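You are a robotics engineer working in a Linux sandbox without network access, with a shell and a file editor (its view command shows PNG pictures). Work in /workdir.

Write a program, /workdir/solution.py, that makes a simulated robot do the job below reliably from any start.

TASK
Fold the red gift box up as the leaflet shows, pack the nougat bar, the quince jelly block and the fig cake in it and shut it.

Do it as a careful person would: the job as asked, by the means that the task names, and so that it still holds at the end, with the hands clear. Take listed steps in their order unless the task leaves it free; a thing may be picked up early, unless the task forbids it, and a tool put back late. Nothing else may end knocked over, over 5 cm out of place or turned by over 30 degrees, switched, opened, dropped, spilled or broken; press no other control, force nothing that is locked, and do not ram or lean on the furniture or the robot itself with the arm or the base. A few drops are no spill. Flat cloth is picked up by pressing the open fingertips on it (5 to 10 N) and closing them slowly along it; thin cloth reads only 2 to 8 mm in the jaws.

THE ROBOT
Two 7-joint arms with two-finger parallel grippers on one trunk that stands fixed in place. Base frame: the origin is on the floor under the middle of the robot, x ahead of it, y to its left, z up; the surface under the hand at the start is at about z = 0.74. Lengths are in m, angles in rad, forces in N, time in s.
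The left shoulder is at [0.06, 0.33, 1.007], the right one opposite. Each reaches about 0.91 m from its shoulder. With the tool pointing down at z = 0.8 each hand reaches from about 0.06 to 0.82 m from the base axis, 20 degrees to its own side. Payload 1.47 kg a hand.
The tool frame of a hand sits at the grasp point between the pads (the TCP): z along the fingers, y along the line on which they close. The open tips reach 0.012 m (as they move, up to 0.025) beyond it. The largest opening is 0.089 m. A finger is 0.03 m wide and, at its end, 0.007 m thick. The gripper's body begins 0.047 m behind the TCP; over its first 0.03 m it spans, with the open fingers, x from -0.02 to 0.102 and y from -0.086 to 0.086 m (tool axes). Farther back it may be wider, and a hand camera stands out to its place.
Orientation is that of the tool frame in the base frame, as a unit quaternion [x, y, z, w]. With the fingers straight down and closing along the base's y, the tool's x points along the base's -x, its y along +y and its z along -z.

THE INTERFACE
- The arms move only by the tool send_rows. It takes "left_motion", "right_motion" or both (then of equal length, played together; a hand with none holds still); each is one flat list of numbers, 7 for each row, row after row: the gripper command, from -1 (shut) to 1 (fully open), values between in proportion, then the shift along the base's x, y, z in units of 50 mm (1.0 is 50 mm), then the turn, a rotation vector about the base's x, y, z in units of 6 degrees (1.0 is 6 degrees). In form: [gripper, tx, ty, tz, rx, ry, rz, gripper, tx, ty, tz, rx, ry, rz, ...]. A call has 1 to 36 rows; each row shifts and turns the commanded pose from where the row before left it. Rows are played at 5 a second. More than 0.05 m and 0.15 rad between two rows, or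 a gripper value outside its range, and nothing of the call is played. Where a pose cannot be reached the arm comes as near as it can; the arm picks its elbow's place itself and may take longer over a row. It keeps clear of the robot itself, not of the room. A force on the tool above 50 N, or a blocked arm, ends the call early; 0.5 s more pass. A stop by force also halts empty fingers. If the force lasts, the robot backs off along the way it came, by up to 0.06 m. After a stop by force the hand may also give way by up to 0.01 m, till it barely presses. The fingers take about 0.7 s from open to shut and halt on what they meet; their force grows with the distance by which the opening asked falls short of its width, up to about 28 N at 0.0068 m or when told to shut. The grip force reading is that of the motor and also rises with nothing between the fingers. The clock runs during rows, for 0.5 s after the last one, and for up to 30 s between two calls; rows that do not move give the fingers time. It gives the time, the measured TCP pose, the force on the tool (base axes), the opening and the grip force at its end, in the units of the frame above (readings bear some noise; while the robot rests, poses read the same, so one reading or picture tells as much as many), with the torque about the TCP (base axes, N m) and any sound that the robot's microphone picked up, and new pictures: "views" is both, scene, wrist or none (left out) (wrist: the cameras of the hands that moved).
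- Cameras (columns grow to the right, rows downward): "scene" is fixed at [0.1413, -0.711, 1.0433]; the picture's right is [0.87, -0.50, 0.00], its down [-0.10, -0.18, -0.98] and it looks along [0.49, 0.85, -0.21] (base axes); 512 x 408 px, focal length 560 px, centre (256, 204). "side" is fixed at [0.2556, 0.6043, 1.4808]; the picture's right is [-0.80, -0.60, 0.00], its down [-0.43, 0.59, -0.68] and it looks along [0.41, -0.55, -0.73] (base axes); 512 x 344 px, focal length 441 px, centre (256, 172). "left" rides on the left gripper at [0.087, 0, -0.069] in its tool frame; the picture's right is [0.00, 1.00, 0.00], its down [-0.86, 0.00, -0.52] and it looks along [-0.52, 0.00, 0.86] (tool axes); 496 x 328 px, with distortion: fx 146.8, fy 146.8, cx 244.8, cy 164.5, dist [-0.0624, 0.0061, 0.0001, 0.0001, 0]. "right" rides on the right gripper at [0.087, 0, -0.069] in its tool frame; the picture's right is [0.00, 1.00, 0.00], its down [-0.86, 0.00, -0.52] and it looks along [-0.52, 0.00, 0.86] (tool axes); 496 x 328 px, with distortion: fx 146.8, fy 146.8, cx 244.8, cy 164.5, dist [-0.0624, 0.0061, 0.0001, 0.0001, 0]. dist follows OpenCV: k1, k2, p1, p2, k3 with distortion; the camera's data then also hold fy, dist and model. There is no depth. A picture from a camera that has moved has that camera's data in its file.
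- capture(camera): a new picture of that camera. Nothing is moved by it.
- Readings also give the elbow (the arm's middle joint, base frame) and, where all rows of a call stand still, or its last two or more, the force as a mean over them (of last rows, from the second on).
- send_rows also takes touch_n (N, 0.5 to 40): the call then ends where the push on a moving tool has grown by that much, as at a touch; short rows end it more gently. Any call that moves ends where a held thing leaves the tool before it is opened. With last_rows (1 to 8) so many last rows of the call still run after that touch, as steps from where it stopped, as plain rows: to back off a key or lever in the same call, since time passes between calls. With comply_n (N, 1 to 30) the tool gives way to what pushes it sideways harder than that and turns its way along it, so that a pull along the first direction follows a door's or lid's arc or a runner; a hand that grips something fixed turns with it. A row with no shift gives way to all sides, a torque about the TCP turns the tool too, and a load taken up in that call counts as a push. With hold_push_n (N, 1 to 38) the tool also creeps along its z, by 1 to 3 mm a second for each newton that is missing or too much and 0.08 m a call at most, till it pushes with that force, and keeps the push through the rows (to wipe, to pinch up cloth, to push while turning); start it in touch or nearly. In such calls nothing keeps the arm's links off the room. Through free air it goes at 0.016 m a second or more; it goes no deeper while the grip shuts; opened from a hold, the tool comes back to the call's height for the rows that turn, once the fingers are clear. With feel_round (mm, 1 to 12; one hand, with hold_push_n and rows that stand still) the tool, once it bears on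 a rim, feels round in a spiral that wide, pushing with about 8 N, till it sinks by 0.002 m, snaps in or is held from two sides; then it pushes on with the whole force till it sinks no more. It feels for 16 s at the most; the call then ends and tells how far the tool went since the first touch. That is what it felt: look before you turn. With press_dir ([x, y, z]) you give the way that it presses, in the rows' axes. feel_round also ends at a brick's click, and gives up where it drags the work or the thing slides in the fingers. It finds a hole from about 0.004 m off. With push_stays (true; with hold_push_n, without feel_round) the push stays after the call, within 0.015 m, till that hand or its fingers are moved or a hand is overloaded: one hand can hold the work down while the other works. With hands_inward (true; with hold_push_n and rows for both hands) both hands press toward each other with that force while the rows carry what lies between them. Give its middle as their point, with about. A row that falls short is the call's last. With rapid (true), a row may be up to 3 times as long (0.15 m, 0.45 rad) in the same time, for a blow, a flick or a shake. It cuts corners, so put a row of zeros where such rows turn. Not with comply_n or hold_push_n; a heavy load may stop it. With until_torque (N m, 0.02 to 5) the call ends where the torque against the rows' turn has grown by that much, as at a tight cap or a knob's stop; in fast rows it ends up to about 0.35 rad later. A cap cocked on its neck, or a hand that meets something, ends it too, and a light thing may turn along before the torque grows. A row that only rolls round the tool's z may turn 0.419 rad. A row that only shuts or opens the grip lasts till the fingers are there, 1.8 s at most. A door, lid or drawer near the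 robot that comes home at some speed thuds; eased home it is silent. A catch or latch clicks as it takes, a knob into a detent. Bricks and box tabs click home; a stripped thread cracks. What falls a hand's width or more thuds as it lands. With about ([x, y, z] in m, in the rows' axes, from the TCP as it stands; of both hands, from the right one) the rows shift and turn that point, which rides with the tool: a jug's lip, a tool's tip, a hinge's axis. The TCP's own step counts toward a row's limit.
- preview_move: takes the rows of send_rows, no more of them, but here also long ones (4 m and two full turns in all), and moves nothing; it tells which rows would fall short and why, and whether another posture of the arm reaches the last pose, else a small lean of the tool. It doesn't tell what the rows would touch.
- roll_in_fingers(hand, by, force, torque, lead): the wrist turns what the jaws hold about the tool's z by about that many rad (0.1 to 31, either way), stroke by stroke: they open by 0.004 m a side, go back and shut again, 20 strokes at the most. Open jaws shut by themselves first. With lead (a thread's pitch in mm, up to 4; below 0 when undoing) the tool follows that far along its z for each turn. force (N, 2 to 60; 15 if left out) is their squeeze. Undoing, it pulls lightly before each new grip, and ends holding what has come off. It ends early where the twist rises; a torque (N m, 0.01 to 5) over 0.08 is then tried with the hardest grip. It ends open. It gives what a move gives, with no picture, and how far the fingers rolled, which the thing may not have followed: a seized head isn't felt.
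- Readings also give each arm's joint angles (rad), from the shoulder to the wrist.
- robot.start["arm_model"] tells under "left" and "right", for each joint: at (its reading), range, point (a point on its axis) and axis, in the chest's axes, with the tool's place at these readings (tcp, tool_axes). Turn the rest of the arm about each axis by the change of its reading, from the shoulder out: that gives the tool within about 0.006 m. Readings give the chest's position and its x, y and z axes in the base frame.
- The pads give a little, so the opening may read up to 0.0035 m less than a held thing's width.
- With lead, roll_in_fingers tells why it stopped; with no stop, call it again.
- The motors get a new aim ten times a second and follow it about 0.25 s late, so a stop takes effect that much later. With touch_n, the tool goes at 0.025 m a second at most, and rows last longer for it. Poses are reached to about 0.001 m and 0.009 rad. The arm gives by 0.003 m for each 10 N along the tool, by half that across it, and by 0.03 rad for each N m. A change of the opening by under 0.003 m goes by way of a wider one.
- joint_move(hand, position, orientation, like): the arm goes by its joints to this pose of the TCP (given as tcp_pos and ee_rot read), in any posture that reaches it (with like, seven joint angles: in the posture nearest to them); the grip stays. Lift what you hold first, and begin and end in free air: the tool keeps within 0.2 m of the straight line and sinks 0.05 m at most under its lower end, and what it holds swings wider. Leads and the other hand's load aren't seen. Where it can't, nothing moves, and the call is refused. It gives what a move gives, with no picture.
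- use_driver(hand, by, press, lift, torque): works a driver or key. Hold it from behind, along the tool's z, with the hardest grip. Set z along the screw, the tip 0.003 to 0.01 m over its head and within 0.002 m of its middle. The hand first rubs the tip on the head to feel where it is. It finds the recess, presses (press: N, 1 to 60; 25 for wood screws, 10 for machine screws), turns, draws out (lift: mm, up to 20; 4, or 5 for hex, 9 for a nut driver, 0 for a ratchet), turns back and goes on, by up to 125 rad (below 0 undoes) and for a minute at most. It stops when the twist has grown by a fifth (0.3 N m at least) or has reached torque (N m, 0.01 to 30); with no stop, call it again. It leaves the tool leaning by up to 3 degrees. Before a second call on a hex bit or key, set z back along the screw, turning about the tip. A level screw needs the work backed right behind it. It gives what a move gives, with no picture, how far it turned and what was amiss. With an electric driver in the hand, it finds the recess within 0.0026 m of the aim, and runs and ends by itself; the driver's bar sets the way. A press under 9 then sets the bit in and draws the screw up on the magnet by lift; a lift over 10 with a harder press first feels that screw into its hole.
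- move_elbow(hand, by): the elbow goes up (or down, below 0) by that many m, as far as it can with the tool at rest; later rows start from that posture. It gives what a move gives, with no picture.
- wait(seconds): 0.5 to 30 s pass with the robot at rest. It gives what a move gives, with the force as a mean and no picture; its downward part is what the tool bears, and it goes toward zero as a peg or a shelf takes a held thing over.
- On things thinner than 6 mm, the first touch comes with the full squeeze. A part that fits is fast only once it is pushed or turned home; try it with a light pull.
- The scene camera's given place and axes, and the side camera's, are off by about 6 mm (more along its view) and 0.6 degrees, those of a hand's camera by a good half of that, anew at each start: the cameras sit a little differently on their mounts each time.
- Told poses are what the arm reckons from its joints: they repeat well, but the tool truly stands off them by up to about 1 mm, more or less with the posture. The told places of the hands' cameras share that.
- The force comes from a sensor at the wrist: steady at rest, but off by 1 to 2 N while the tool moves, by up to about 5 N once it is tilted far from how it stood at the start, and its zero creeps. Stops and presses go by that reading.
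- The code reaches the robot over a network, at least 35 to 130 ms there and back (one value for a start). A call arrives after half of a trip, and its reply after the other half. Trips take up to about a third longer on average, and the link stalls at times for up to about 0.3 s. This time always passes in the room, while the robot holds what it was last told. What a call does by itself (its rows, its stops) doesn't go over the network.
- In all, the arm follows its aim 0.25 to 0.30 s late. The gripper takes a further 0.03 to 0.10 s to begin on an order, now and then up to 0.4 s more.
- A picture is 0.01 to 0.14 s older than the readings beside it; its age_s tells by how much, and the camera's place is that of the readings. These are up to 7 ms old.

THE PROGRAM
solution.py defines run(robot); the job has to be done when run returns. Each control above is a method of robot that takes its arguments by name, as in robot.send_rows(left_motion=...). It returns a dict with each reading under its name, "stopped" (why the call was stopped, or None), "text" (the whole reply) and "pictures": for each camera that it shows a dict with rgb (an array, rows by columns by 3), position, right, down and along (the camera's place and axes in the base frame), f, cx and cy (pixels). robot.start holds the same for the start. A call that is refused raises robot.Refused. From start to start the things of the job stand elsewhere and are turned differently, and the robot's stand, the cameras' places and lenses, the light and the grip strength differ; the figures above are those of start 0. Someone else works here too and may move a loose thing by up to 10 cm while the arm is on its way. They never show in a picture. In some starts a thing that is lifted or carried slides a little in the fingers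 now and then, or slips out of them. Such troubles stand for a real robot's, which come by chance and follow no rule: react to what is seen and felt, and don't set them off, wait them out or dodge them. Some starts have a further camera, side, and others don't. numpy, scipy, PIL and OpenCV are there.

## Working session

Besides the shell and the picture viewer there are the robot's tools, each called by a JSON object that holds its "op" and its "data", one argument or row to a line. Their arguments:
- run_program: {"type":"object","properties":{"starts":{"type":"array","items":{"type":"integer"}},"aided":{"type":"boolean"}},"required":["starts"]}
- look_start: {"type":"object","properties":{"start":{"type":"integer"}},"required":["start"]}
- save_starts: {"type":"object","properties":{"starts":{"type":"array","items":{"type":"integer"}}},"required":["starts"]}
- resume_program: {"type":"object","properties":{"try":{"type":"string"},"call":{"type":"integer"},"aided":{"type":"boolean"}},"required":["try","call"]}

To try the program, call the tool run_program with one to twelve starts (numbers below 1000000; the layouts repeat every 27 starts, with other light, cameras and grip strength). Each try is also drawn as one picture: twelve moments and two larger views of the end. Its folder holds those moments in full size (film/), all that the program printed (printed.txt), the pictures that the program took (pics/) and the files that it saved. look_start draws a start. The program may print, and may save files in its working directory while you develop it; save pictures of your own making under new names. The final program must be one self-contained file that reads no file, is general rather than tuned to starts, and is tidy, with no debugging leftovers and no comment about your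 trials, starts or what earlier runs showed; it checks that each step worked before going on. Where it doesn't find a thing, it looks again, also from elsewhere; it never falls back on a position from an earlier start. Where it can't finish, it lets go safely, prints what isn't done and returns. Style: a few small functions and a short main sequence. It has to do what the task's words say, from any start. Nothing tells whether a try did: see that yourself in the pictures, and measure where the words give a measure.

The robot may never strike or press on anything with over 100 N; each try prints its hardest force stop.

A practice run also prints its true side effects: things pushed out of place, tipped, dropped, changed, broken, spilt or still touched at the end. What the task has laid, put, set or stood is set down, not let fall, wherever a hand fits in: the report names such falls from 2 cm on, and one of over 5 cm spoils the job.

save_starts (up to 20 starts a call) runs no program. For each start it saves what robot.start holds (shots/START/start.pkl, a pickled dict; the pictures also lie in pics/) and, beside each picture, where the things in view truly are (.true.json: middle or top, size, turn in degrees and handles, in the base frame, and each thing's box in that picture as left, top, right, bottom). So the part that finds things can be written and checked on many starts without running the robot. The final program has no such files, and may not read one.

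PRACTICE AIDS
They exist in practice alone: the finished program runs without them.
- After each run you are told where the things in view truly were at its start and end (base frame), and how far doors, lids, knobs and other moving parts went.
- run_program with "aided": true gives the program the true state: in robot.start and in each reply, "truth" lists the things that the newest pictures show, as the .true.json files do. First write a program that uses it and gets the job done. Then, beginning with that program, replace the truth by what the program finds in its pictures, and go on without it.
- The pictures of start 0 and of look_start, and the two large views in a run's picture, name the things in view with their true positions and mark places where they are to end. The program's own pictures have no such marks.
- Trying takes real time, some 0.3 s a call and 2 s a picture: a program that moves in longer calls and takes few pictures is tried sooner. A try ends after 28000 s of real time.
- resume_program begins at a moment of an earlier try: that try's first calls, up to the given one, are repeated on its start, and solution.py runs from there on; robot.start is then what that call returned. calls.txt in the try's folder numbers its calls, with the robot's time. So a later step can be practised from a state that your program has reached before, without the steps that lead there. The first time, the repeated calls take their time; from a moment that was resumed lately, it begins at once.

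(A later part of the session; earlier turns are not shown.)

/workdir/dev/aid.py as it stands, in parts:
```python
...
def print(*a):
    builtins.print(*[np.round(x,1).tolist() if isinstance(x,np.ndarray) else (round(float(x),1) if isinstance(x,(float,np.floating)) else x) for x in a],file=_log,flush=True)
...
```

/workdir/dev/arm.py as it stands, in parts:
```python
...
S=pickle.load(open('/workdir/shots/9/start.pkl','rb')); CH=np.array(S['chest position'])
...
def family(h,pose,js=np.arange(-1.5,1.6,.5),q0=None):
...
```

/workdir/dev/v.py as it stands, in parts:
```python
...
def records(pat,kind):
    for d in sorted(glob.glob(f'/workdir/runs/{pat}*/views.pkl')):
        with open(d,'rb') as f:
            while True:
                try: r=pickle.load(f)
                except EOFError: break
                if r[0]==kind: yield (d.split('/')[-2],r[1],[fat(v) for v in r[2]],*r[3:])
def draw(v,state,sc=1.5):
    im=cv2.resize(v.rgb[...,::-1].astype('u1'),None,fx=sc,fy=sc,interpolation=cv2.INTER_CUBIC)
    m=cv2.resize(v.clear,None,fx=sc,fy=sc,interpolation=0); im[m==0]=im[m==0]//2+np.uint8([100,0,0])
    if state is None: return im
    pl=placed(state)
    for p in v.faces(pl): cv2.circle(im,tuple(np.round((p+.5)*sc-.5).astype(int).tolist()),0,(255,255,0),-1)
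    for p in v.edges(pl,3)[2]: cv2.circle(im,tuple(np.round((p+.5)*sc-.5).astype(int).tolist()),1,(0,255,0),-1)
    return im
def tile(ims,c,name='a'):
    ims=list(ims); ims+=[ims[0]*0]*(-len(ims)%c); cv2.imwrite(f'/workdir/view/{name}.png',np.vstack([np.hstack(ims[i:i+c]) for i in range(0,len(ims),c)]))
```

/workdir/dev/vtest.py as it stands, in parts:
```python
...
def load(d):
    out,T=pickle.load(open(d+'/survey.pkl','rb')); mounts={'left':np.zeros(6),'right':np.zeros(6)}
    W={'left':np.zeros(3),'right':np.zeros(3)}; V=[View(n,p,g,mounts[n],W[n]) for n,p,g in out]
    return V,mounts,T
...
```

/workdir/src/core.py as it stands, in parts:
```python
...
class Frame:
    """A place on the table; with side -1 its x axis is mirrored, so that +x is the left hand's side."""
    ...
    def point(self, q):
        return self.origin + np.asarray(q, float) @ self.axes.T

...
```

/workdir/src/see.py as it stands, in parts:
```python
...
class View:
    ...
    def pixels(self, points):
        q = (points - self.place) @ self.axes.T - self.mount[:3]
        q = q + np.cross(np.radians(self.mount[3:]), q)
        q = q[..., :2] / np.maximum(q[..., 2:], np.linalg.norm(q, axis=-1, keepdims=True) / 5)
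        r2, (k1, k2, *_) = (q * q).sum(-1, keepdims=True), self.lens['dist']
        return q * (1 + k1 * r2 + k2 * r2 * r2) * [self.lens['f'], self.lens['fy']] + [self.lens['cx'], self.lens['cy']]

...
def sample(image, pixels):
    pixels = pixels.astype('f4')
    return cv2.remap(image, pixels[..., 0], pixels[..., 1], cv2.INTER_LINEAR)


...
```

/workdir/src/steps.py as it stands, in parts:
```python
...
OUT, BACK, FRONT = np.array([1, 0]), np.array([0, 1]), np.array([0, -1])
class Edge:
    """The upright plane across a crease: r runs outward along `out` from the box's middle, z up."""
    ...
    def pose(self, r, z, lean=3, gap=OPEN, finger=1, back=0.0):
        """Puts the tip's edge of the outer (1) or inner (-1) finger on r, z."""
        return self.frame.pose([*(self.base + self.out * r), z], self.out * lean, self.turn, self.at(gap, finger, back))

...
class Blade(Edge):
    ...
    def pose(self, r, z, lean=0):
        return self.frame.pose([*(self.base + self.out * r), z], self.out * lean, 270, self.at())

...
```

```bash
cd /workdir && cat dev/arm.py dev/fake.py dev/v.py dev/model.py; cat runs/050_start9/log.txt | cut -c1-170 | sed -n 1,70p
```

```text
import pickle,sys,numpy as np
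sys.path.insert(0,'/workdir/src')
from core import *
from scipy.optimize import least_squares
S=pickle.load(open('/workdir/shots/9/start.pkl','rb')); CH=np.array(S['chest position'])
def fk(h,q):
    m=S['arm_model'][h]; R=np.eye(3); t=np.zeros(3); pts=[]
    for a0,a,p,ax in zip(m['at'],q,m['point'],m['axis']):
        p=np.array(p); pts.append(R@p+t+CH); r=Rot.from_rotvec(np.array(ax)*(a-a0)).as_matrix()
        t=R@(p-r@p)+t; R=R@r
    return (R@m['tcp']+t+CH)*1000,R@np.array(m['tool_axes']).T,np.array(pts)*1000
def ik(h,pose,j3,q0=None):
    Rw=attitude(pose).as_matrix()
    def f(v):
        q=np.r_[v[:2],j3,v[2:]]; p,R,_=fk(h,q); return np.r_[(p-pose[:3])/100,Rot.from_matrix(Rw.T@R).as_rotvec()]
    q0=np.array(POSTURE if q0 is None else q0,float)
    s=least_squares(f,np.delete(q0,2)); return np.r_[s.x[:2],j3,s.x[2:]],np.abs(s.fun).max()
def family(h,pose,js=np.arange(-1.5,1.6,.5),q0=None):
    q0=np.array(POSTURE if q0 is None else q0,float)
    for j3 in js:
        best=None
        for g in (q0,q0+[-j3,0,0,0,0,0,0],np.r_[0.4-j3*1.2,0.6,0,2.2,-j3*.5,.8,q0[6]]):
            q,e=ik(h,pose,j3,g)
            if best is None or e<best[1]-1e-6: best=q,e
        q,e=best; print(np.round(q,2).tolist(),'err %.3f'%e,'elbow',np.round(fk(h,q)[2][3]).tolist())
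# kinematic stand-in: catches Python errors, far reaches and near misses
from v import *
import core,see,top,steps,carry,main,json,traceback,types
def truth(s):
    T={}
    for f in glob.glob(f'/workdir/shots/{s}/pics/*.true.json'):
        d=json.load(open(f))
        for t in (d if isinstance(d,list) else d['things']): T[t['name']]=t
    return {n:np.r_[np.array(t['centre'][:2])*1000,t['yaw']] for n,t in T.items() if n in SWEETS or n=='red gift box'}
class Fake:
    class Refused(Exception): pass
    def __init__(s,n):
        s.start=pickle.load(open(f'/workdir/shots/{n}/start.pkl','rb')); s.r=dict(s.start); s.t=0; s.far={}; s.calls=0
    def reply(s,**k): s.calls+=1; s.r={**s.r,'stopped':None,'text':'','heard':None,**k}; return s.r
    def wait(s,seconds): s.t+=seconds; return s.reply()
    def capture(s,camera): return {'pictures':s.start['pictures']}
    def joint_move(s,hand,position,orientation,like): return s.reply(**{hand+'_tcp_pos':position,hand+'_ee_rot':orientation})
    def send_rows(s,**k):
        o={}; who=[f.name for f in traceback.extract_stack() if f.filename.split('/')[-1] in('steps.py','carry.py','main.py')][-1:]
        for h,side in (('left',-1),('right',1)):
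            if h+'_motion' not in k: continue
            rows=np.reshape(k[h+'_motion'],(-1,7)); assert 1<=len(rows)<=36; p=np.array(s.r[h+'_tcp_pos']); R=Rot.from_quat(s.r[h+'_ee_rot'])
            for i,r in enumerate(rows):
                assert np.linalg.norm(r[1:4])<=1.0001 and np.linalg.norm(r[4:])*6<=8.59,(who,r)
                p=p+r[1:4]*.05; R=Rot.from_rotvec(r[4:]*6,degrees=True)*R
                d=np.linalg.norm(p*1000+R.apply([0,0,-270])-[60,-330*side,1007])
                if d>700: s.far[who[0] if who else '']=max(s.far.get(who[0] if who else '',0),round(d))
                if 'touch_n' in k and who!=['take'] and i>=len(rows)*.62: break
            g=(r[0]+1)/2*OPEN
            o.update({h+'_tcp_pos':p,h+'_ee_rot':R.as_quat(),h+'_finger_gap':max(g,3)/1000,h+'_grasp_force':3 if g else 28,h+'_wrist_force':[0,0,k.get('hold_push_n',0)]})
        s.t+=len(rows)*.2+.6
        if 'touch_n' in k and who!=['take']: o['stopped']='touch'
        if who==['roll_wall']: o['heard']='click'
        return s.reply(**o)
for m in (core,see,top,steps,carry,main): m.PEEK=lambda *a:0; m.LOG=lambda *a:OUT.append(a) if a[0] in('pack','front') else 0
def measure(box,*h): box.unchecked=[]; box.views=[]; return 0
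Box.measure=measure; Table.spot=lambda t,n,v:t.sweets[n]; carry.View=lambda h:0
for n in map(int,sys.argv[1:]):
    OUT=[]; T=truth(n); f=Fake(n); rig=Rig(f); b=T['red gift box']
    for h in rig.hands: h.rig=rig
    f.capture=lambda camera:{'pictures':{camera:{'dist':[0,0],'fy':f.start['pictures'][camera]['f'],**{k:v for k,v in f.start['pictures'][camera].items() if v is not None}}}}
    V=[View(h) for h in rig.hands]; box=Box.__new__(Box); box.state=np.r_[b,np.zeros(16)]; box.doubt=np.zeros(16); box.unchecked=[]
    table=Table(V,b); table.sweets={k:T[k].copy() for k in SWEETS}
    for h in rig.hands: h.jump(ROOM.of(h).pose([130,560,185],turn=270),POSTURE)
    try:
        for st in STAGES: st(rig,box,table)
    except Exception: print(traceback.format_exc()[-500:])
    print(n,b.astype(int),round(f.t),f.calls,f.far,*[f'{a[1][0]}{a[2][0]}{a[3]:.0f}' if a[0]=='pack' else f'{a[1]:.0f}' for a in OUT])
import sys,glob,time,pickle; sys.path.insert(0,'/workdir/src')
from main import *
def fat(v):
    v.rgb=v.rgb.astype('f4'); v.chroma=v.rgb@np.float32([1,-2,1]); v.red=cv2.blur(v.chroma,(2,2))/(cv2.blur(v.rgb.sum(2),(2,2))+30); return v
def records(pat,kind):
    for d in sorted(glob.glob(f'/workdir/runs/{pat}*/views.pkl')):
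        with open(d,'rb') as f:
            while True:
                try: r=pickle.load(f)
                except EOFError: break
                if r[0]==kind: yield (d.split('/')[-2],r[1],[fat(v) for v in r[2]],*r[3:])
def draw(v,state,sc=1.5):
    im=cv2.resize(v.rgb[...,::-1].astype('u1'),None,fx=sc,fy=sc,interpolation=cv2.INTER_CUBIC)
    m=cv2.resize(v.clear,None,fx=sc,fy=sc,interpolation=0); im[m==0]=im[m==0]//2+np.uint8([100,0,0])
    if state is None: return im
    pl=placed(state)
    for p in v.faces(pl): cv2.circle(im,tuple(np.round((p+.5)*sc-.5).astype(int).tolist()),0,(255,255,0),-1)
    for p in v.edges(pl,3)[2]: cv2.circle(im,tuple(np.round((p+.5)*sc-.5).astype(int).tolist()),1,(0,255,0),-1)
    return im
def tile(ims,c,name='a'):
    ims=list(ims); ims+=[ims[0]*0]*(-len(ims)%c); cv2.imwrite(f'/workdir/view/{name}.png',np.vstack([np.hstack(ims[i:i+c]) for i in range(0,len(ims),c)]))
import numpy as np, cv2
from scipy.spatial.transform import Rotation as Rot
from scipy.spatial import ConvexHull, cKDTree
def sd(a): return np.sin(np.radians(a))
def cd(a): return np.cos(np.radians(a))
def sym(h): return h+[(-x,y) for x,y in h[::-1]]
def mir(p,sx,sy=1): return [(sx*x,sy*y) for x,y in p]
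EAR=[(80,49.5),(119,49.5),(122,53),(122,91),(97,106),(80,106.5)]
WING=[(72,112),(80,113),(97,120),(110,130),(126,149),(126,171.5),(72,192.5)]
# name: parent, hinge point, outward direction, outline
PANELS={'base':(None,None,None,sym([(83.25,-46.5),(83.25,46.5)])),
 'front':('base',(0,-46.5),(0,-1),sym([(80,-46.5),(80,-108.7)])),
 'back':('base',(0,46.5),(0,1),sym([(80,46.5),(80,109.4)])),
 'lid':('back',(0,109.4),(0,1),sym([(72,109.4),(72,199)])),
 'tuck':('lid',(0,199),(0,1),sym([(67.5,199),(67.5,237),(65,246),(58.5,252.5),(49.5,255)]))}
for s,n in ((1,'r'),(-1,'l')):
    PANELS[n+'fe']=('front',(80*s,0),(s,0),mir(EAR,s,-1))
    PANELS[n+'be']=('back',(80*s,0),(s,0),mir(EAR,s))
    PANELS[n+'wing']=('lid',(72*s,0),(s,0),mir(WING,s))
    PANELS[n+'out']=('base',(83.25*s,0),(s,0),mir([(83.25,-47),(146.3,-47),(146.3,47),(83.25,47)],s))
    PANELS[n+'top']=(n+'out',(146.3*s,0),(s,0),mir([(146.3,-43.5),(153.1,-43.5),(153.1,43.5),(146.3,43.5)],s))
    PANELS[n+'in']=(n+'top',(153.1*s,0),(s,0),mir([(153.1,-43.3),(213,-40.5),(213,40.5),(153.1,43.3)],s))
def fk(ang):
    T={}
    for n,(par,h,d,_) in PANELS.items():
        if par is None: T[n]=(np.eye(3),np.zeros(3)); continue
        R=Rot.from_rotvec(np.array([d[1],-d[0],0.])*np.radians(ang.get(n,0))).as_matrix(); c=np.array([*h,1.5])
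        Rp,tp=T[par]; T[n]=(Rp@R,Rp@(c-R@c)+tp)
    return T
def bx(x,y,z): return [(a,b,c) for a in x for b in y for c in z]
def pieces(gap=0):
    g=gap/2; a=np.arccos((g-8.2)/55); dz=55*np.sin(a)-54.4; out=[]
    for s in (1,-1):
        f=lambda P:[(x,s*(g+y),z+dz) for x,y,z in P]
        out.append(('pad',f(bx((-15,15),(0,6.5),(-18,24.5)))))
        out.append(('fback',f(bx((-11,11),(0,12),(-18,4)))))
        out.append(('froot',f([(x,y,z) for x in (-16,16) for y,z in [(0,-18),(16,-16),(34,-33),(33,-43),(5,-30)]])))
        m=(g+27+35)/2+22
        out.append(('knuckle',[(x,s*y,z) for x in (-8,8) for y,z in [(g+27,-30+dz),(g+36,-36+dz),(m+6,-55+dz/2),(m,-85),(35,-91)]]))
    out.append(('body',bx((-20,20),(-53,53),(-47,))+bx((-24,24),(-53,53),(-110,))+bx((-38,38),(-48,48),(-145,))))
    out.append(('bbox',bx((-47,-22),(-15,15),(-120,-82))))
    out.append(('cam',bx((78,112),(-14,14),(-98,-64))))
    out.append(('strut',bx((22,30),(-5,5),(-130,-120))+bx((85,90),(-5,5),(-95,-85))))
    out.append(('wrist',[(42*cd(t),42*sd(t),z) for t in range(0,360,30) for z in (-145,-290)]))
    return [(n,np.array(p,float)) for n,p in out]
_c={}
def samples(gap):
    if gap not in _c:
        P=[];N=[]
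        for n,p in pieces(gap):
            for t in ConvexHull(p).simplices:
                a,b,c=p[t]; k=int(max(np.linalg.norm(a-b),np.linalg.norm(a-c),np.linalg.norm(b-c))/(2 if n in('pad','fback') else 4))+1
                q=[a+(b-a)*i/k+(c-a)*j/k for i in range(k+1) for j in range(k+1-i)]; P+=q; N+=[n]*len(q)
        P,i=np.unique(np.round(P,0),axis=0,return_index=True); _c[gap]=(P,np.array(N)[i])
    return _c[gap]
def lean(az,tilt,cam):
    z=-np.array([sd(tilt)*cd(az),sd(tilt)*sd(az),cd(tilt)])
    R0=Rot.from_matrix([[cd(cam),sd(cam),0],[sd(cam),-cd(cam),0],[0,0,-1]])
    return Rot.from_rotvec(np.radians(tilt)*np.array([-sd(az),cd(az),0]))*R0
def hand(tip,R,gap=0,at=(0,0,24.5)): return (np.array(tip,float)-R.apply(at),R,gap)
def polydist(Q,poly):
    poly=np.array(poly,float); a=poly; e=np.roll(poly,-1,0)-a
    d=Q[:,None]-a; t=np.clip((d*e).sum(-1)/(e*e).sum(-1),0,1)
    D=np.linalg.norm(d-t[...,None]*e,axis=-1).min(1)
    cr=e[:,0]*d[...,1]-e[:,1]*d[...,0]
    return np.where((cr>=0).all(1)|(cr<=0).all(1),0,D)
def clear(h,ang,lim=12):
    P,N=samples(h[2]); W=h[1].apply(P)+h[0]; out={}
    for n,(R,t) in fk(ang).items():
        Q=(W-t)@R; m=np.abs(Q[:,2]-1.5)<lim+2
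        if m.any():
            D=np.hypot(polydist(Q[m,:2],PANELS[n][3]),np.maximum(np.abs(Q[m,2]-1.5)-1.5,0))
            for part in set(N[m][D<lim]): out[n+'/'+part]=round(D[N[m]==part].min())
    for part in set(N[W[:,2]<lim]): out['table/'+part]=round(W[N==part,2].min())
    return out
def between(a,b):
    A=a[1].apply(samples(a[2])[0])+a[0]; B=b[1].apply(samples(b[2])[0])+b[0]
    d,i=cKDTree(A).query(B); k=d.argmin(); return round(d[k]),str(samples(a[2])[1][i[k]]),str(samples(b[2])[1][k])
def sweep(name,states,lim=10):
    best={}; hh=(999,)
    for ang,hs in states:
        for i,h in enumerate(hs):
            for k,v in clear(h,ang,lim).items(): best[f'{i}:{k}']=min(v,best.get(f'{i}:{k}',99))
        if len(hs)==2: hh=min(hh,between(*hs))
    print(name,'| hands',hh,'|',' '.join(f'{k}={v}' for k,v in sorted(best.items()) if not k.endswith(('table/pad','base/pad'))))
[14] survey [486.0, 82.0, -84.0] [0.8, -0.1, 0.2] [-1.0, -5.0, -6.0] [1.0, 0.0, 5.0] [3.0, 2.0, -7.0]
[14] == make_room 14.2
[14] front 334.0
[18] spot nou [393.0, -123.0, 56.0] [-25.0, -62.0, 42.0]
[21] spot nou [393.0, -123.0, 56.0] [-20.0, -44.0, 34.0]
[26] take from 14 True right 1 0 56.0 30.0 2.8 [-0.1, 0.2, -0.8]
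[33] lr [486, 82, -84] err [0.3, 0.2, 0.0] 0.93 
[36] felt -1.1 -1.1
[40] lr [483, 82, -87] err [0.3, 0.2, -0.1] 0.96 
[40] == fold_long_walls 61.7
[48] l [484, 83, -87] err [0.5, 0.2, -0.1] 0.96 
[61] l [483, 83, -86] err [0.6, 0.2, -0.5] 0.97 tuck=16 
[74] l [485, 83, -87] err [0.1, 0.3, -0.5] 0.96 front=21 
[89] l [484, 82, -88] err [0.8, 0.9, -0.4] 0.91 front=85 rfe=-5(0) lfe=-5(-0) 
[104] l [483, 81, -88] err [-0.1, 0.1, -0.5] 0.72 front=81 back=87 lid=6(10) rbe=-9(0) 
[104] == fold_sides 227.5
[111] clamp True
[113] l [484, 80, -89] err [0.1, 1.1, -0.0] 0.81 front=88 
[126] l [486, 81, -89] err [1.2, -0.9, 0.1] 0.82 tuck=18 lfe=96(92) 
[138] l [487, 81, -89] err [1.0, -0.0, 0.3] 0.85 lbe=92 
[141] l [487, 81, -89] err [-0.5, 1.2, -0.1] 0.90 lbe=95(92) 
[145] r [487, 81, -89] err [0.1, -1.2, -0.1] 0.83 
[151] clamp True
[153] r [487, 81, -88] err [1.3, -1.7, -0.8] 0.88 
[166] r [490, 80, -88] err [-0.9, -0.1, -0.4] 0.83 rfe=98(92) 
[178] r [490, 81, -88] err [-0.0, -1.9, -0.3] 0.79 rbe=92 
[181] r [490, 81, -88] err [0.5, -2.0, -0.4] 0.88 rbe=95(92) 
[194] r [491, 83, -88] err [0.6, 1.6, 0.1] 0.87 riw=17 
[206] r [491, 82, -88] err [0.2, 3.5, 0.1] 0.68 row=50(48) rwt=36 
[216] HEARD click
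[224] r [491, 82, -88] err [-0.1, 1.0, 0.9] 0.88 rfe=89(98) row=90 rwt=88 riw=91 
[228] l [489, 83, -87] err [0.9, -0.0, -0.4] 0.89 rbe=89(95) 
[234] clamp True
[236] l [490, 83, -88] err [0.2, 0.9, -0.2] 0.87 
[249] l [492, 83, -88] err [0.0, -1.4, -0.4] 0.93 liw=17 
[261] l [493, 84, -88] err [0.5, -2.5, 0.2] 0.79 low=50 lwt=39 
[271] HEARD click
[279] l [493, 84, -88] err [-1.4, -1.3, -1.6] 0.92 lfe=89(96) low=90 lwt=90 liw=85(90) 
[283] r [492, 83, -88] err [2.5, 1.0, -1.5] 0.90 lbe=89(95) lwt=94(90) 
[283] == pack_sweets 631.7
[283] pack nougat bar right 1.2 0
[288] spot nou [556.0, -184.0, 45.0] [-64.0, -51.0, -49.0]
[290] spot nou [556.0, -184.0, 45.0] [-41.0, -32.0, -35.0]
[295] take from 283 True right 1 0 45.0 30.0 2.6 [0.1, 0.0, -0.6]
[298] laid [-0.9, -19.2, 46.3] [0.3, 0.0, 0.8]
[304] r [492, 84, -88] err [-1.1, 0.2, 1.5] 0.89 
[304] pack quince jelly block right 41.6 16
[309] spot qui [729.0, -168.0, -45.0] [1.0, 0.0, -1.0]
[312] spot qui [729.0, -168.0, -45.0] [10.0, 3.0, -29.0]
[317] take from 304 True right 1 12 135.0 38.1 1.9 [-0.2, 0.0, -0.8]
[321] pack quince jelly block right 16.6 16
[326] spot qui [481.0, -115.0, 92.0] [-0.0, -1.6, -2.0]
[328] spot qui [481.0, -115.0, 92.0] [-4.0, 0.0, 34.0]
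[333] take from 321 True right 0 16 2.0 56.1 2.7 [0.3, -0.2, -1.0]
[336] laid [32.5, 20.6, 16.2] [0.4, 0.2, -1.0]
[342] r [492, 84, -88] err [1.9, -1.0, -0.9] 0.89 
[342] pack fig cake left 5.3 16
[347] spot fig [667.0, 328.0, -143.0] [1.0, 2.0, -1.0]
[350] spot fig [667.0, 328.0, -143.0] [-1.0, 3.0, 31.0]
[355] take from 342 True left 0 16 307.0 56.1 2.5 [0.4, -0.5, -0.1]
[358] laid [32.0, 22.4, 21.1] [0.4, -0.1, 0.4]
[364] l [492, 85, -88] err [0.5, -1.6, 0.2] 0.90 
[364] == fold_lid_flaps 793.7
[369] steady True
[371] r [492, 85, -88] err [0.9, -1.6, -0.3] 0.85 
[383] r [495, 84, -88] err [-0.6, -1.9, 0.7] 0.73 tuck=74 
[394] r [495, 84, -88] err [-0.2, -2.3, 0.1] 0.72 back=91 rwing=89 
[401] steady True
[403] l [495, 85, -88] err [0.6, 1.1, -0.0] 0.75 rwt=94(88) riw=86(91) 
[415] l [495, 87, -87] err [0.9, 0.8, 0.5] 0.76 lwing=90 
```

```bash
cd /workdir && cat runs/050_start9/log.txt | cut -c1-200 | sed -n 70,110p; ls runs | tail -22; cat runs/045*/log.txt | cut -c1-200 | tail -32
```

```text
[415] l [495, 87, -87] err [0.9, 0.8, 0.5] 0.76 lwing=90 
[415] == close 935.3
[417] l [495, 87, -87] err [-0.4, -0.2, -0.0] 0.90 
[418] NOTE left hand out of reach, approached as far as the arm can: row 11 (row 11: the arm is stretched; short by 0.018 m and 0.0 rad)
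[419] NOTE left hand out of reach, approached as far as the arm can: row 1 (row 1: the arm is stretched; short by 0.012 m and 0.0 rad)
[420] NOTE left hand out of reach, approached as far as the arm can: row 2 (row 2: the arm is stretched; short by 0.02 m and 0.0 rad)
[427] STOP stopped in row 4 (left hand): the held thing left the tool; the commanded pose is now the measured one [0.5, -0.5, 3.0] [-3.3, -3.1, 27.0]
[437] l [492, 87, -84] err [-0.9, -0.8, -0.7] 0.88 front=85(89) lid=84 tuck=94(88) 
[437] == end 986.4
039_start9
040_start9
041_start9
042_start9
043_start9
044_start9
045_start9
046_start1
046_start10
046_start2
046_start4
046_start8
046_start9
047_start10
047_start9
048_start10
049_start10
050_start9
051_start0
051_start1
051_start2
051_start4
   [4]  back=86 front=86 lfe=91 lid=6 lin=85 lout=90 ltop=94 rtop=94 rwing=-1 tuck=74 box=(497, 81, 741, -84, 0)
   [11] (0, 10, 20, 30, 40) F[1.5, -1.2, -0.8] g0.0 j[-2.1, -0.8, 2.1, 2.0, 1.7, 1.6, -2.4] lbe=91 rbe=89 rin=86 rout=90 rwing=43 box=(497, 81, 742, -84, 0)
   [14] (50, 60, 70, 80) F[1.0, -1.1, -0.6] g0.0 j[-2.0, -0.8, 2.1, 2.1, 1.7, 1.6, -2.4] lid=10 rwing=82
   [18] in F[0.9, -1.3, -0.6] g36.9 j[-2.1, -0.8, 2.2, 1.9, 1.8, 1.6, -2.4] lid=7 rwing=103
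  STOP 19 stopped in row 5 (right hand): the held thing left the tool; the commanded pose is now the measured  [-1.3, 1.1, 27.9] [-0.7, 0.1, -1.4]
   [22] pinch F[2.0, -2.8, 0.2] g18.0 j[-2.0, -0.8, 2.2, 1.9, 1.8, 1.6, -2.3] lid=6 rtop=93 rwing=150 tuck=73
   [28]  back=91 lid=7 rwing=90 box=(497, 81, 741, -85, 0)
True [-8.2, -7.1, 28.1] [-0.6, 0.7, 1.1, 2.2, -0.1, 0.4, -2.8]
   [37]  lfe=90 rbe=91 rin=85 rtop=94 box=(495, 82, 741, -84, 0)
   [43] (0, 10, 20, 30, 40) F[2.1, 0.8, -0.2] g0.0 j[1.6, -1.3, -1.8, 2.4, -0.4, 0.6, -1.4] lid=11 lwing=38 rfe=91 box=(496, 82, 741, -84, 0)
   [46] (50, 60, 70, 80) F[1.0, 0.9, -0.2] g0.0 j[1.7, -1.3, -1.8, 2.4, -0.4, 0.5, -1.4] lwing=80
   [50] in F[0.6, 1.5, 0.5] g37.2 j[1.8, -1.3, -1.8, 2.3, -0.4, 0.5, -1.4] lid=7 lwing=104
  STOP 51 stopped in row 5 (left hand): the held thing left the tool; the commanded pose is now the measured o [1.3, -0.8, 0.7] [-4.7, -4.9, 26.6]
   [54] pinch F[4.3, 3.9, 2.0] g18.9 j[1.8, -1.3, -1.8, 2.3, -0.4, 0.5, -1.4] lid=8 lwing=151 box=(496, 83, 741, -84, 0)
   [60]  lid=7 lwing=91 box=(494, 84, 741, -82, 0)
   [64]  
  NOTE 65 ['left hand out of reach, approached as far as the arm can: row 7 (row 7: the arm is stretched; short by 0.016 m and 0.07 rad)']
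  NOTE 66 ['left hand out of reach, approached as far as the arm can: row 1 (row 1: the arm is stretched; short by 0.017 m and 0.087 rad)']
   [69] there F[0.4, -0.9, 0.3] g88.8 j[0.6, 0.9, -0.6, 1.1, 0.6, 2.0, 1.8] 
   [72] astride F[0.3, -0.9, -0.1] g60.0 j[0.6, 0.9, -0.6, 1.1, 0.6, 2.0, 1.8] 
   [75] [91. 30. 78. 40.] F[2.6, -0.7, 2.2] g60.3 j[1.2, 0.3, -0.8, 1.9, 0.4, 1.2, 1.9] lid=27 rwing=92 tuck=76
   [78] [91. 38. 98. 40.] F[1.2, 0.2, 3.3] g60.3 j[1.3, 0.2, -0.8, 2.1, 0.3, 0.9, 2.0] lid=34 tuck=92
   [81] [ 91.  48. 108.  40.] F[0.8, 0.6, 4.5] g60.9 j[1.4, 0.2, -0.8, 2.3, 0.2, 0.7, 2.1] lid=40 tuck=103
   [84] [ 91.  58. 109.  40.] F[0.9, -0.4, 4.4] g61.2 j[1.5, 0.1, -1.0, 2.4, -0.1, 0.4, 2.3] lid=48 rwing=93 tuck=107
   [87] [ 91.  68. 104.  36.] F[3.5, 0.3, 4.7] g61.2 j[1.7, 0.2, -1.1, 2.5, -0.3, 0.3, 2.6] lid=56 rwing=94 tuck=105
   [90] (72, 52) F[3.6, 0.7, 2.9] g60.9 j[1.5, 0.1, -0.9, 2.3, 0.1, 0.7, 2.2] front=85 lid=61 rwing=95 tuck=103 box=(493, 85, 741, -80, 0)
   [93] (80, 62) F[3.9, 0.9, 4.4] g60.9 j[1.5, 0.1, -0.9, 2.4, 0.1, 0.6, 2.2] lid=69 rwing=100 tuck=102 box=(492, 85, 741, -80, 0)
   [96] (86, 68) F[6.0, 1.5, 7.1] g61.5 j[1.5, 0.1, -0.9, 2.4, 0.1, 0.6, 2.2] lid=74 rfe=89 rtop=95 tuck=100
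   [99] (90, 70) F[0.1, -1.0, 1.8] g60.0 j[1.5, 0.1, -0.9, 2.4, 0.1, 0.6, 2.2] lid=83 rfe=90 rin=84 rwing=90 tuck=95
   [102] pressed F[-0.4, -0.8, 3.3] g60.0 j[1.5, 0.2, -0.9, 2.4, 0.2, 0.6, 2.2] lid=92 rin=85 tuck=88
   [106]  
   [111]  rfe=89 box=(492, 83, 742, -81, 0)
```

View /workdir/runs/050_start9/film.png

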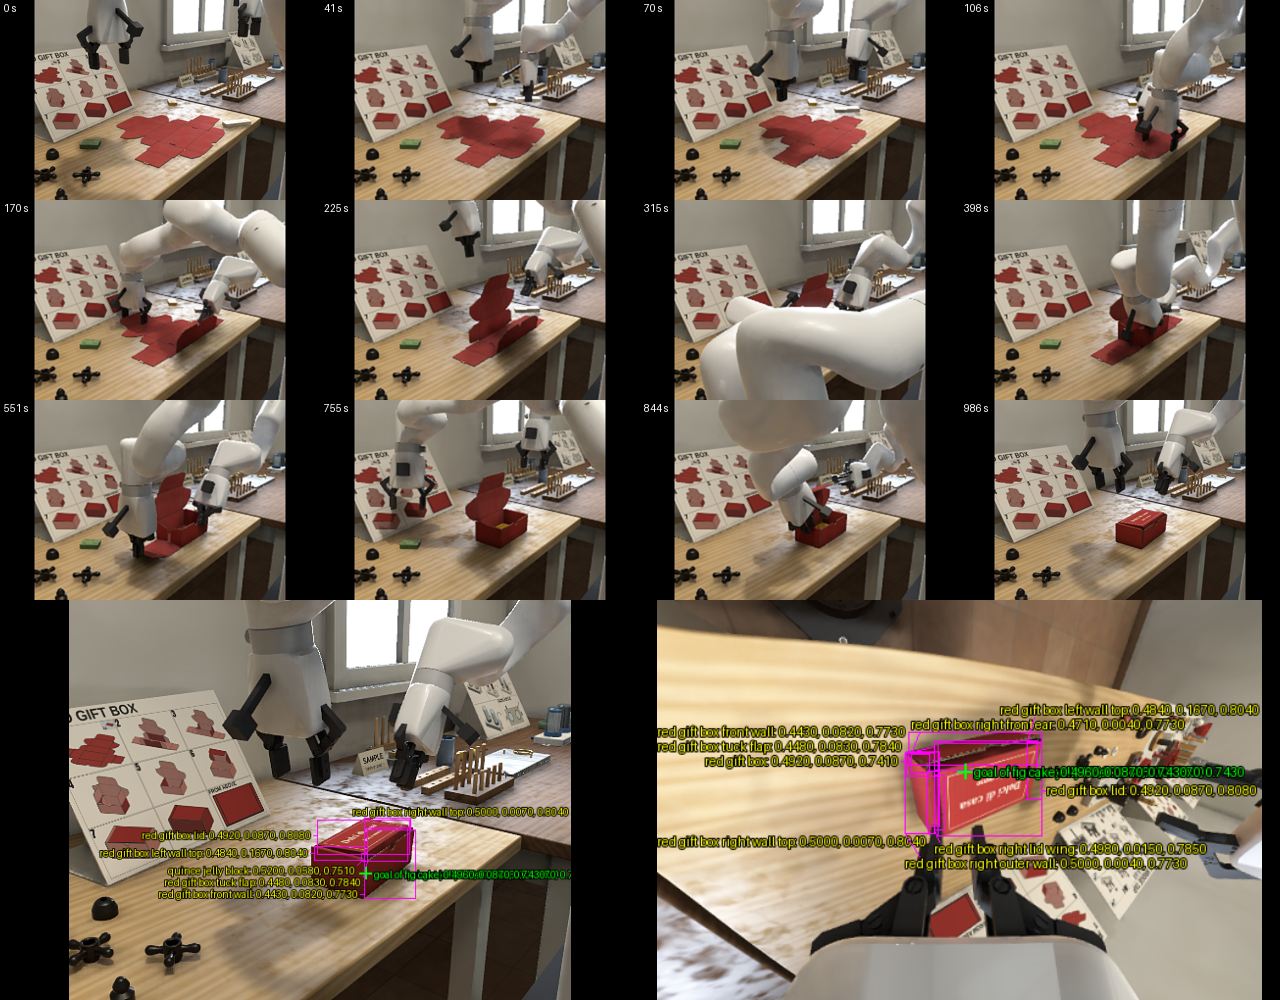

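```bash
cd /workdir && cat runs/050_start9/printed.txt | head -20; ls runs/050_start9 runs/050_start9/film; ls runs/050_start9/pics | tail -12; python3 - <<'E'
import glob,json
fs=sorted(glob.glob('/workdir/runs/050_start9/pics/*.json'))
print(fs[-4:]); print(json.load(open(fs[-1])).keys())
E
```

```text
runs/050_start9:
calls.txt
ck104.pkl
ck14.pkl
ck283.pkl
ck364.pkl
ck40.pkl
ck415.pkl
ck437.pkl
film
film.png
log.txt
pics
printed.txt
solution.py
views.pkl

runs/050_start9/film:
00_0s.png
01_41s.png
02_70s.png
03_106s.png
04_170s.png
05_225s.png
06_315s.png
07_398s.png
08_551s.png
09_755s.png
10_844s.png
11_986s.png
433_right.json
433_right.png
444_right.json
444_right.png
454_left.json
454_left.png
466_left.json
466_left.png
469_left.json
469_left.png
489_left.json
489_left.png
['/workdir/runs/050_start9/pics/454_left.json', '/workdir/runs/050_start9/pics/466_left.json', '/workdir/runs/050_start9/pics/469_left.json', '/workdir/runs/050_start9/pics/489_left.json']
dict_keys(['position', 'right', 'down', 'along', 'f', 'cx', 'cy', 'fy', 'dist', 'model', 'age_s'])
```

```bash
cd /workdir && python3 - <<'E'
import sys; sys.path.insert(0,'dev')
from v import *
R=[r for r in records('050','box') if r[1] in (304,342,364,371,415,417,437)]
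tile([draw(r[2][0],None,1.3) for r in R][:6],2)
print([r[1] for r in R])
E
```

```text
[304, 342, 364, 371, 415, 417, 437]
```

View /workdir/view/a.png

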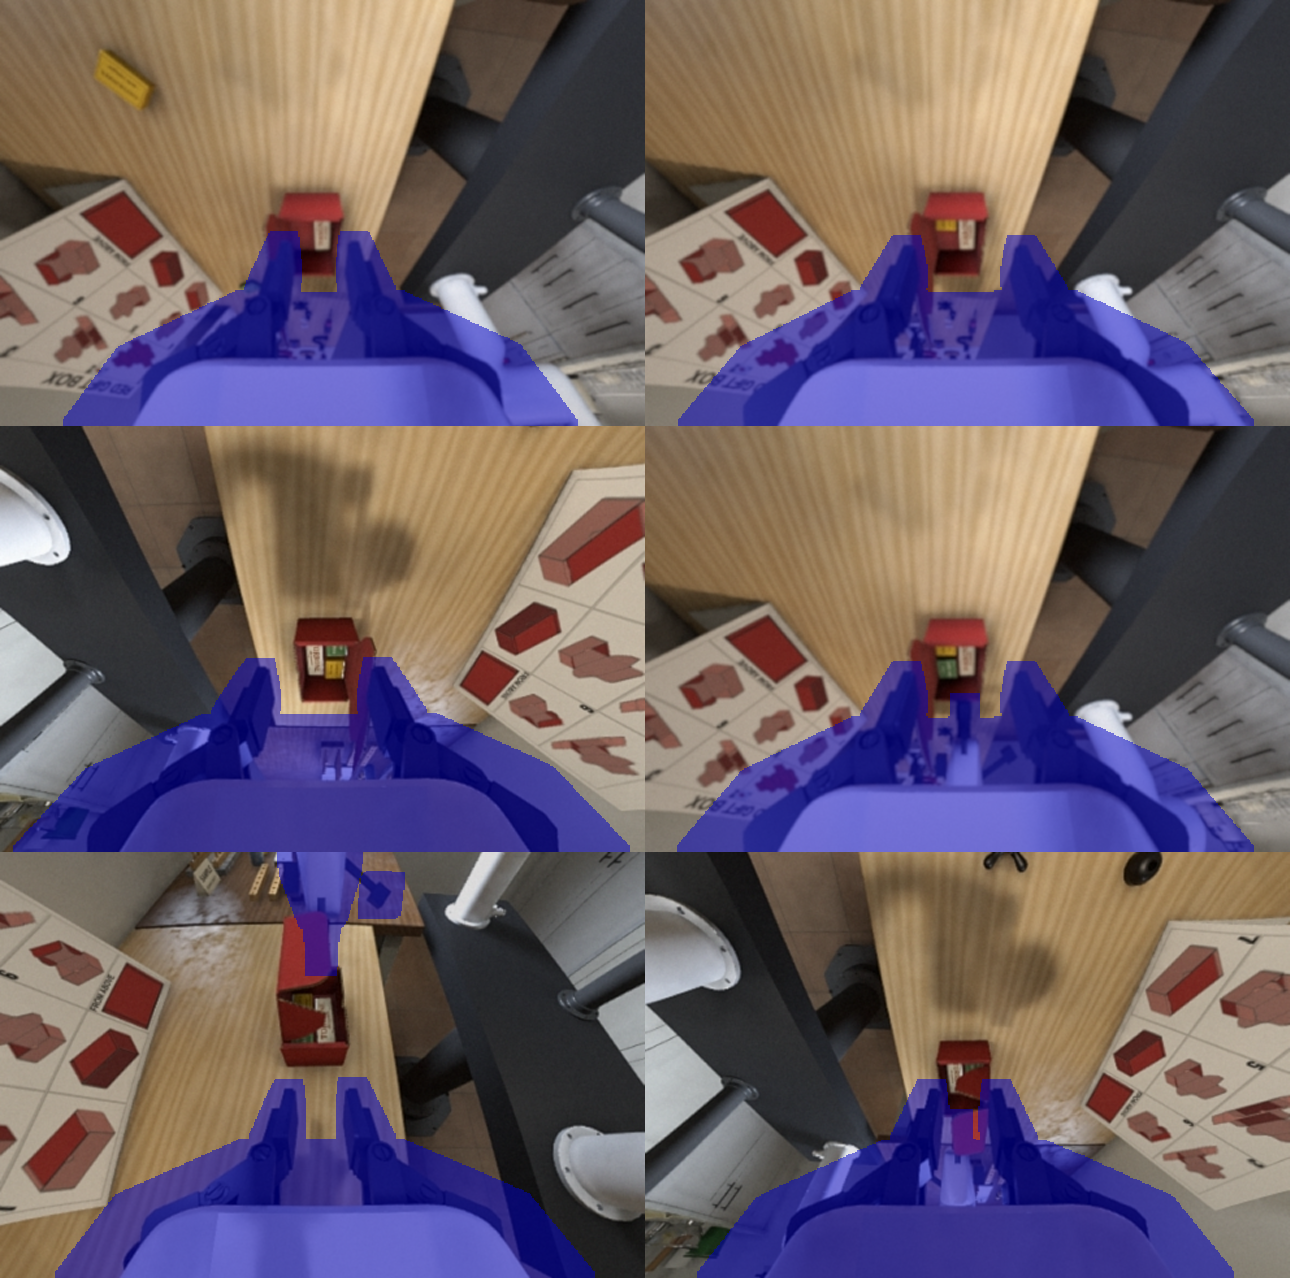

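```bash
cd /workdir && python3 - <<'E'
import sys; sys.path.insert(0,'dev')
from v import *
ims=[]
for r in records('050','box'):
    if r[1] in (304,342,364,371,415):
        s=r[5]; v=r[2][0]; fr=Frame(*s[:3])
        g=np.dstack(np.mgrid[-100:100:.5,-70:70:.5]); P=fr.point(np.dstack([g,np.full(g.shape[:2],19)]).reshape(-1,3)).reshape(*g.shape[:2],3)
        im=np.clip(sample(v.rgb,v.pixels(P))[...,::-1]*1.5,0,255).astype('u1').copy()
        for y in (-45,-42,0,45): cv2.line(im,(int((y+70)*2),0),(int((y+70)*2),399),(255,255,0),1)
        ims.append(im)
tile(ims,5)
E
```

```text
(no output)
```

View /workdir/view/a.png

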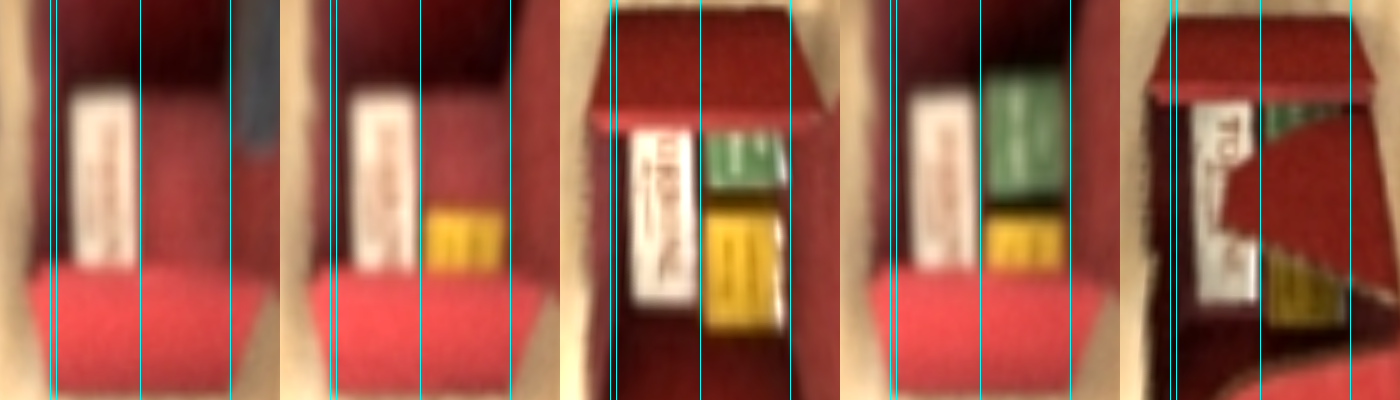

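```bash
cd /workdir && python3 - <<'E'
import sys; sys.path.insert(0,'dev')
from arm import *
from steps import *
for h in ('left','right'): print(np.round(S['arm_model'][h]['range'],2).tolist()); print(np.round(S['arm_model'][h]['point'],3).tolist(), np.round(S['arm_model'][h]['axis'],2).tolist())
class H: side=-1
class B:
    def __init__(s,p): s.p=p
    def of(s,h): return Frame(*s.p,h.side)
b=B((472,69,-93)); e=Edge(H,b,BACK,10)
print('fold_back start'); family('left',e.pose(262,200),np.arange(-2.5,2.6,.5))
print('look'); family('left',b.of(H).pose((120,60,180),(0,0),270),np.arange(-2.5,2.6,.5))
E
grep -h "j\[" runs/04[1-5]*/log.txt | cut -c1-140 | sed -n '1~6p' | head -50
```

```text
[[-3.05, 3.05], [-2.02, 2.06], [-3.05, 3.05], [-0.05, 3.16], [-3.05, 3.05], [-1.66, 3.11], [-3.05, 3.05]]
[[0.06, 0.33, 0.0], [0.06, 0.33, 0.0], [0.099, 0.511, 0.227], [0.149, 0.494, 0.232], [0.476, 0.371, 0.26], [0.476, 0.371, 0.26], [0.543, 0.335, 0.163]] [[0.0, 0.0, -1.0], [0.98, -0.21, 0.0], [-0.13, -0.62, -0.77], [0.32, 0.71, -0.63], [-0.87, 0.48, 0.09], [0.48, 0.88, 0.0], [-0.0, 0.0, 1.0]]
[[-3.05, 3.05], [-2.02, 2.06], [-3.05, 3.05], [-0.05, 3.16], [-3.05, 3.05], [-1.66, 3.11], [-3.05, 3.05]]
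[[0.06, -0.33, 0.0], [0.06, -0.33, 0.0], [-0.006, -0.402, 0.276], [0.034, -0.373, 0.293], [0.314, -0.162, 0.316], [0.314, -0.162, 0.316], [0.374, -0.115, 0.219]] [[0.0, 0.0, 1.0], [-0.74, 0.67, 0.0], [-0.22, -0.25, 0.94], [-0.6, 0.79, 0.06], [0.78, 0.61, -0.16], [-0.61, 0.79, 0.0], [0.0, 0.0, -1.0]]
fold_back start
[3.41, -1.12, -2.5, 0.39, -0.55, 1.74, -4.26] err 0.004 elbow [324.0, 225.0, 1096.0]
[3.35, 5.09, -2.0, 6.65, -1.02, 1.82, 2.08] err 0.006 elbow [324.0, 224.0, 1095.0]
[0.57, 1.25, -1.5, 0.36, 1.4, 1.89, -4.56] err 0.007 elbow [323.0, 222.0, 1097.0]
[0.55, 1.17, -1.0, 0.38, 0.92, 1.8, -4.53] err 0.006 elbow [323.0, 220.0, 1095.0]
[0.49, 1.11, -0.5, 0.39, 0.46, 1.73, -4.46] err 0.003 elbow [322.0, 220.0, 1096.0]
[0.39, 1.09, 0.0, 0.4, 0.02, 1.7, -4.38] err 0.002 elbow [323.0, 223.0, 1097.0]
[0.29, 1.11, 0.5, 0.39, -0.43, 1.73, -4.29] err 0.003 elbow [324.0, 225.0, 1096.0]
[0.22, 1.17, 1.0, 0.38, -0.88, 1.79, -4.22] err 0.005 elbow [324.0, 225.0, 1095.0]
[0.2, 1.25, 1.5, 0.36, -1.36, 1.88, -4.18] err 0.007 elbow [323.0, 223.0, 1096.0]
[-2.58, -1.19, 2.0, 0.37, 1.05, 1.82, -4.54] err 0.006 elbow [323.0, 221.0, 1095.0]
[-2.63, -1.12, 2.5, 0.39, 0.59, 1.74, -4.48] err 0.004 elbow [322.0, 220.0, 1096.0]
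look
[-0.16, 0.55, -2.5, 5.12, 2.82, 1.53, -4.34] err 0.000 elbow [170.0, 379.0, 1279.0]
[1.36, 1.51, -2.0, 1.85, 1.38, 1.96, 0.99] err 0.000 elbow [166.0, 55.0, 1047.0]
[1.55, 0.62, -1.5, 1.92, 0.66, 1.25, -4.95] err 0.000 elbow [116.0, 157.0, 1243.0]
[1.23, 0.21, -1.0, 1.96, 0.2, 1.07, -4.62] err 0.000 elbow [131.0, 261.0, 1288.0]
[0.77, 0.14, -0.5, 1.96, 0.07, 1.06, -4.53] err 0.000 elbow [139.0, 289.0, 1291.0]
[0.29, 0.12, 0.0, 1.96, -0.0, 1.06, -4.47] err 0.000 elbow [143.0, 305.0, 1292.0]
[-0.18, 0.13, 0.5, 1.96, -0.07, 1.06, -4.42] err 0.000 elbow [148.0, 321.0, 1291.0]
[-1.87, -1.69, 1.0, 1.84, 1.53, 2.15, -5.32] err 0.000 elbow [190.0, 62.0, 1001.0]
[-0.96, 0.62, 1.5, 1.93, -0.66, 1.24, -4.0] err 0.000 elbow [203.0, 443.0, 1243.0]
[1.01, 7.03, 2.0, 5.13, -2.48, 7.9, 1.55] err 0.000 elbow [116.0, 150.0, 1238.0]
[0.43, 1.07, 2.5, 5.93, 0.57, -1.78, -1.41] err 0.000 elbow [263.0, 203.0, 1184.0]
   [10] gripped F[0.7, -0.6, 0.4] g2.7 j[1.8, -1.0, -1.9, 2.4, 0.9, 0.8, 0.2] box=(500, 88, 741, -80, 0)
   [30] left F[0.1, -0.6, 0.0] g8.7 j[1.4, -1.5, -2.0, 2.5, 0.1, 0.7, -1.9] lid=36 lwing=100 rtop=95 tuck=52 box=(583, 170, 793, -85, 66)
   [15] gripped F[0.3, -0.1, -0.5] g2.7 j[-2.3, -0.8, 2.4, 1.9, 2.0, 1.9, 0.4] box=(495, 82, 741, -84, 0)
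   [41] (0, 10, 20, 30, 40) F[2.2, -1.5, -0.9] g0.0 j[-2.0, -0.8, 2.0, 2.0, 1.8, 1.6, -1.9] rfe=89 rin=86 rout=90 rtop=93 rwing=27 box=(497,
   [77] (50, 60, 70) F[1.7, 2.2, 0.4] g0.0 j[1.7, -1.0, -1.7, 2.8, -0.0, -0.3, -0.9] lid=12 lwing=72 box=(485, 83, 742, -87, 1)
   [18] in F[0.9, -1.3, -0.6] g36.9 j[-2.1, -0.8, 2.2, 1.9, 1.8, 1.6, -2.4] lid=7 rwing=103
   [69] there F[0.4, -0.9, 0.3] g88.8 j[0.6, 0.9, -0.6, 1.1, 0.6, 2.0, 1.8] 
   [87] [ 91.  68. 104.  36.] F[3.5, 0.3, 4.7] g61.2 j[1.7, 0.2, -1.1, 2.5, -0.3, 0.3, 2.6] lid=56 rwing=94 tuck=105
```

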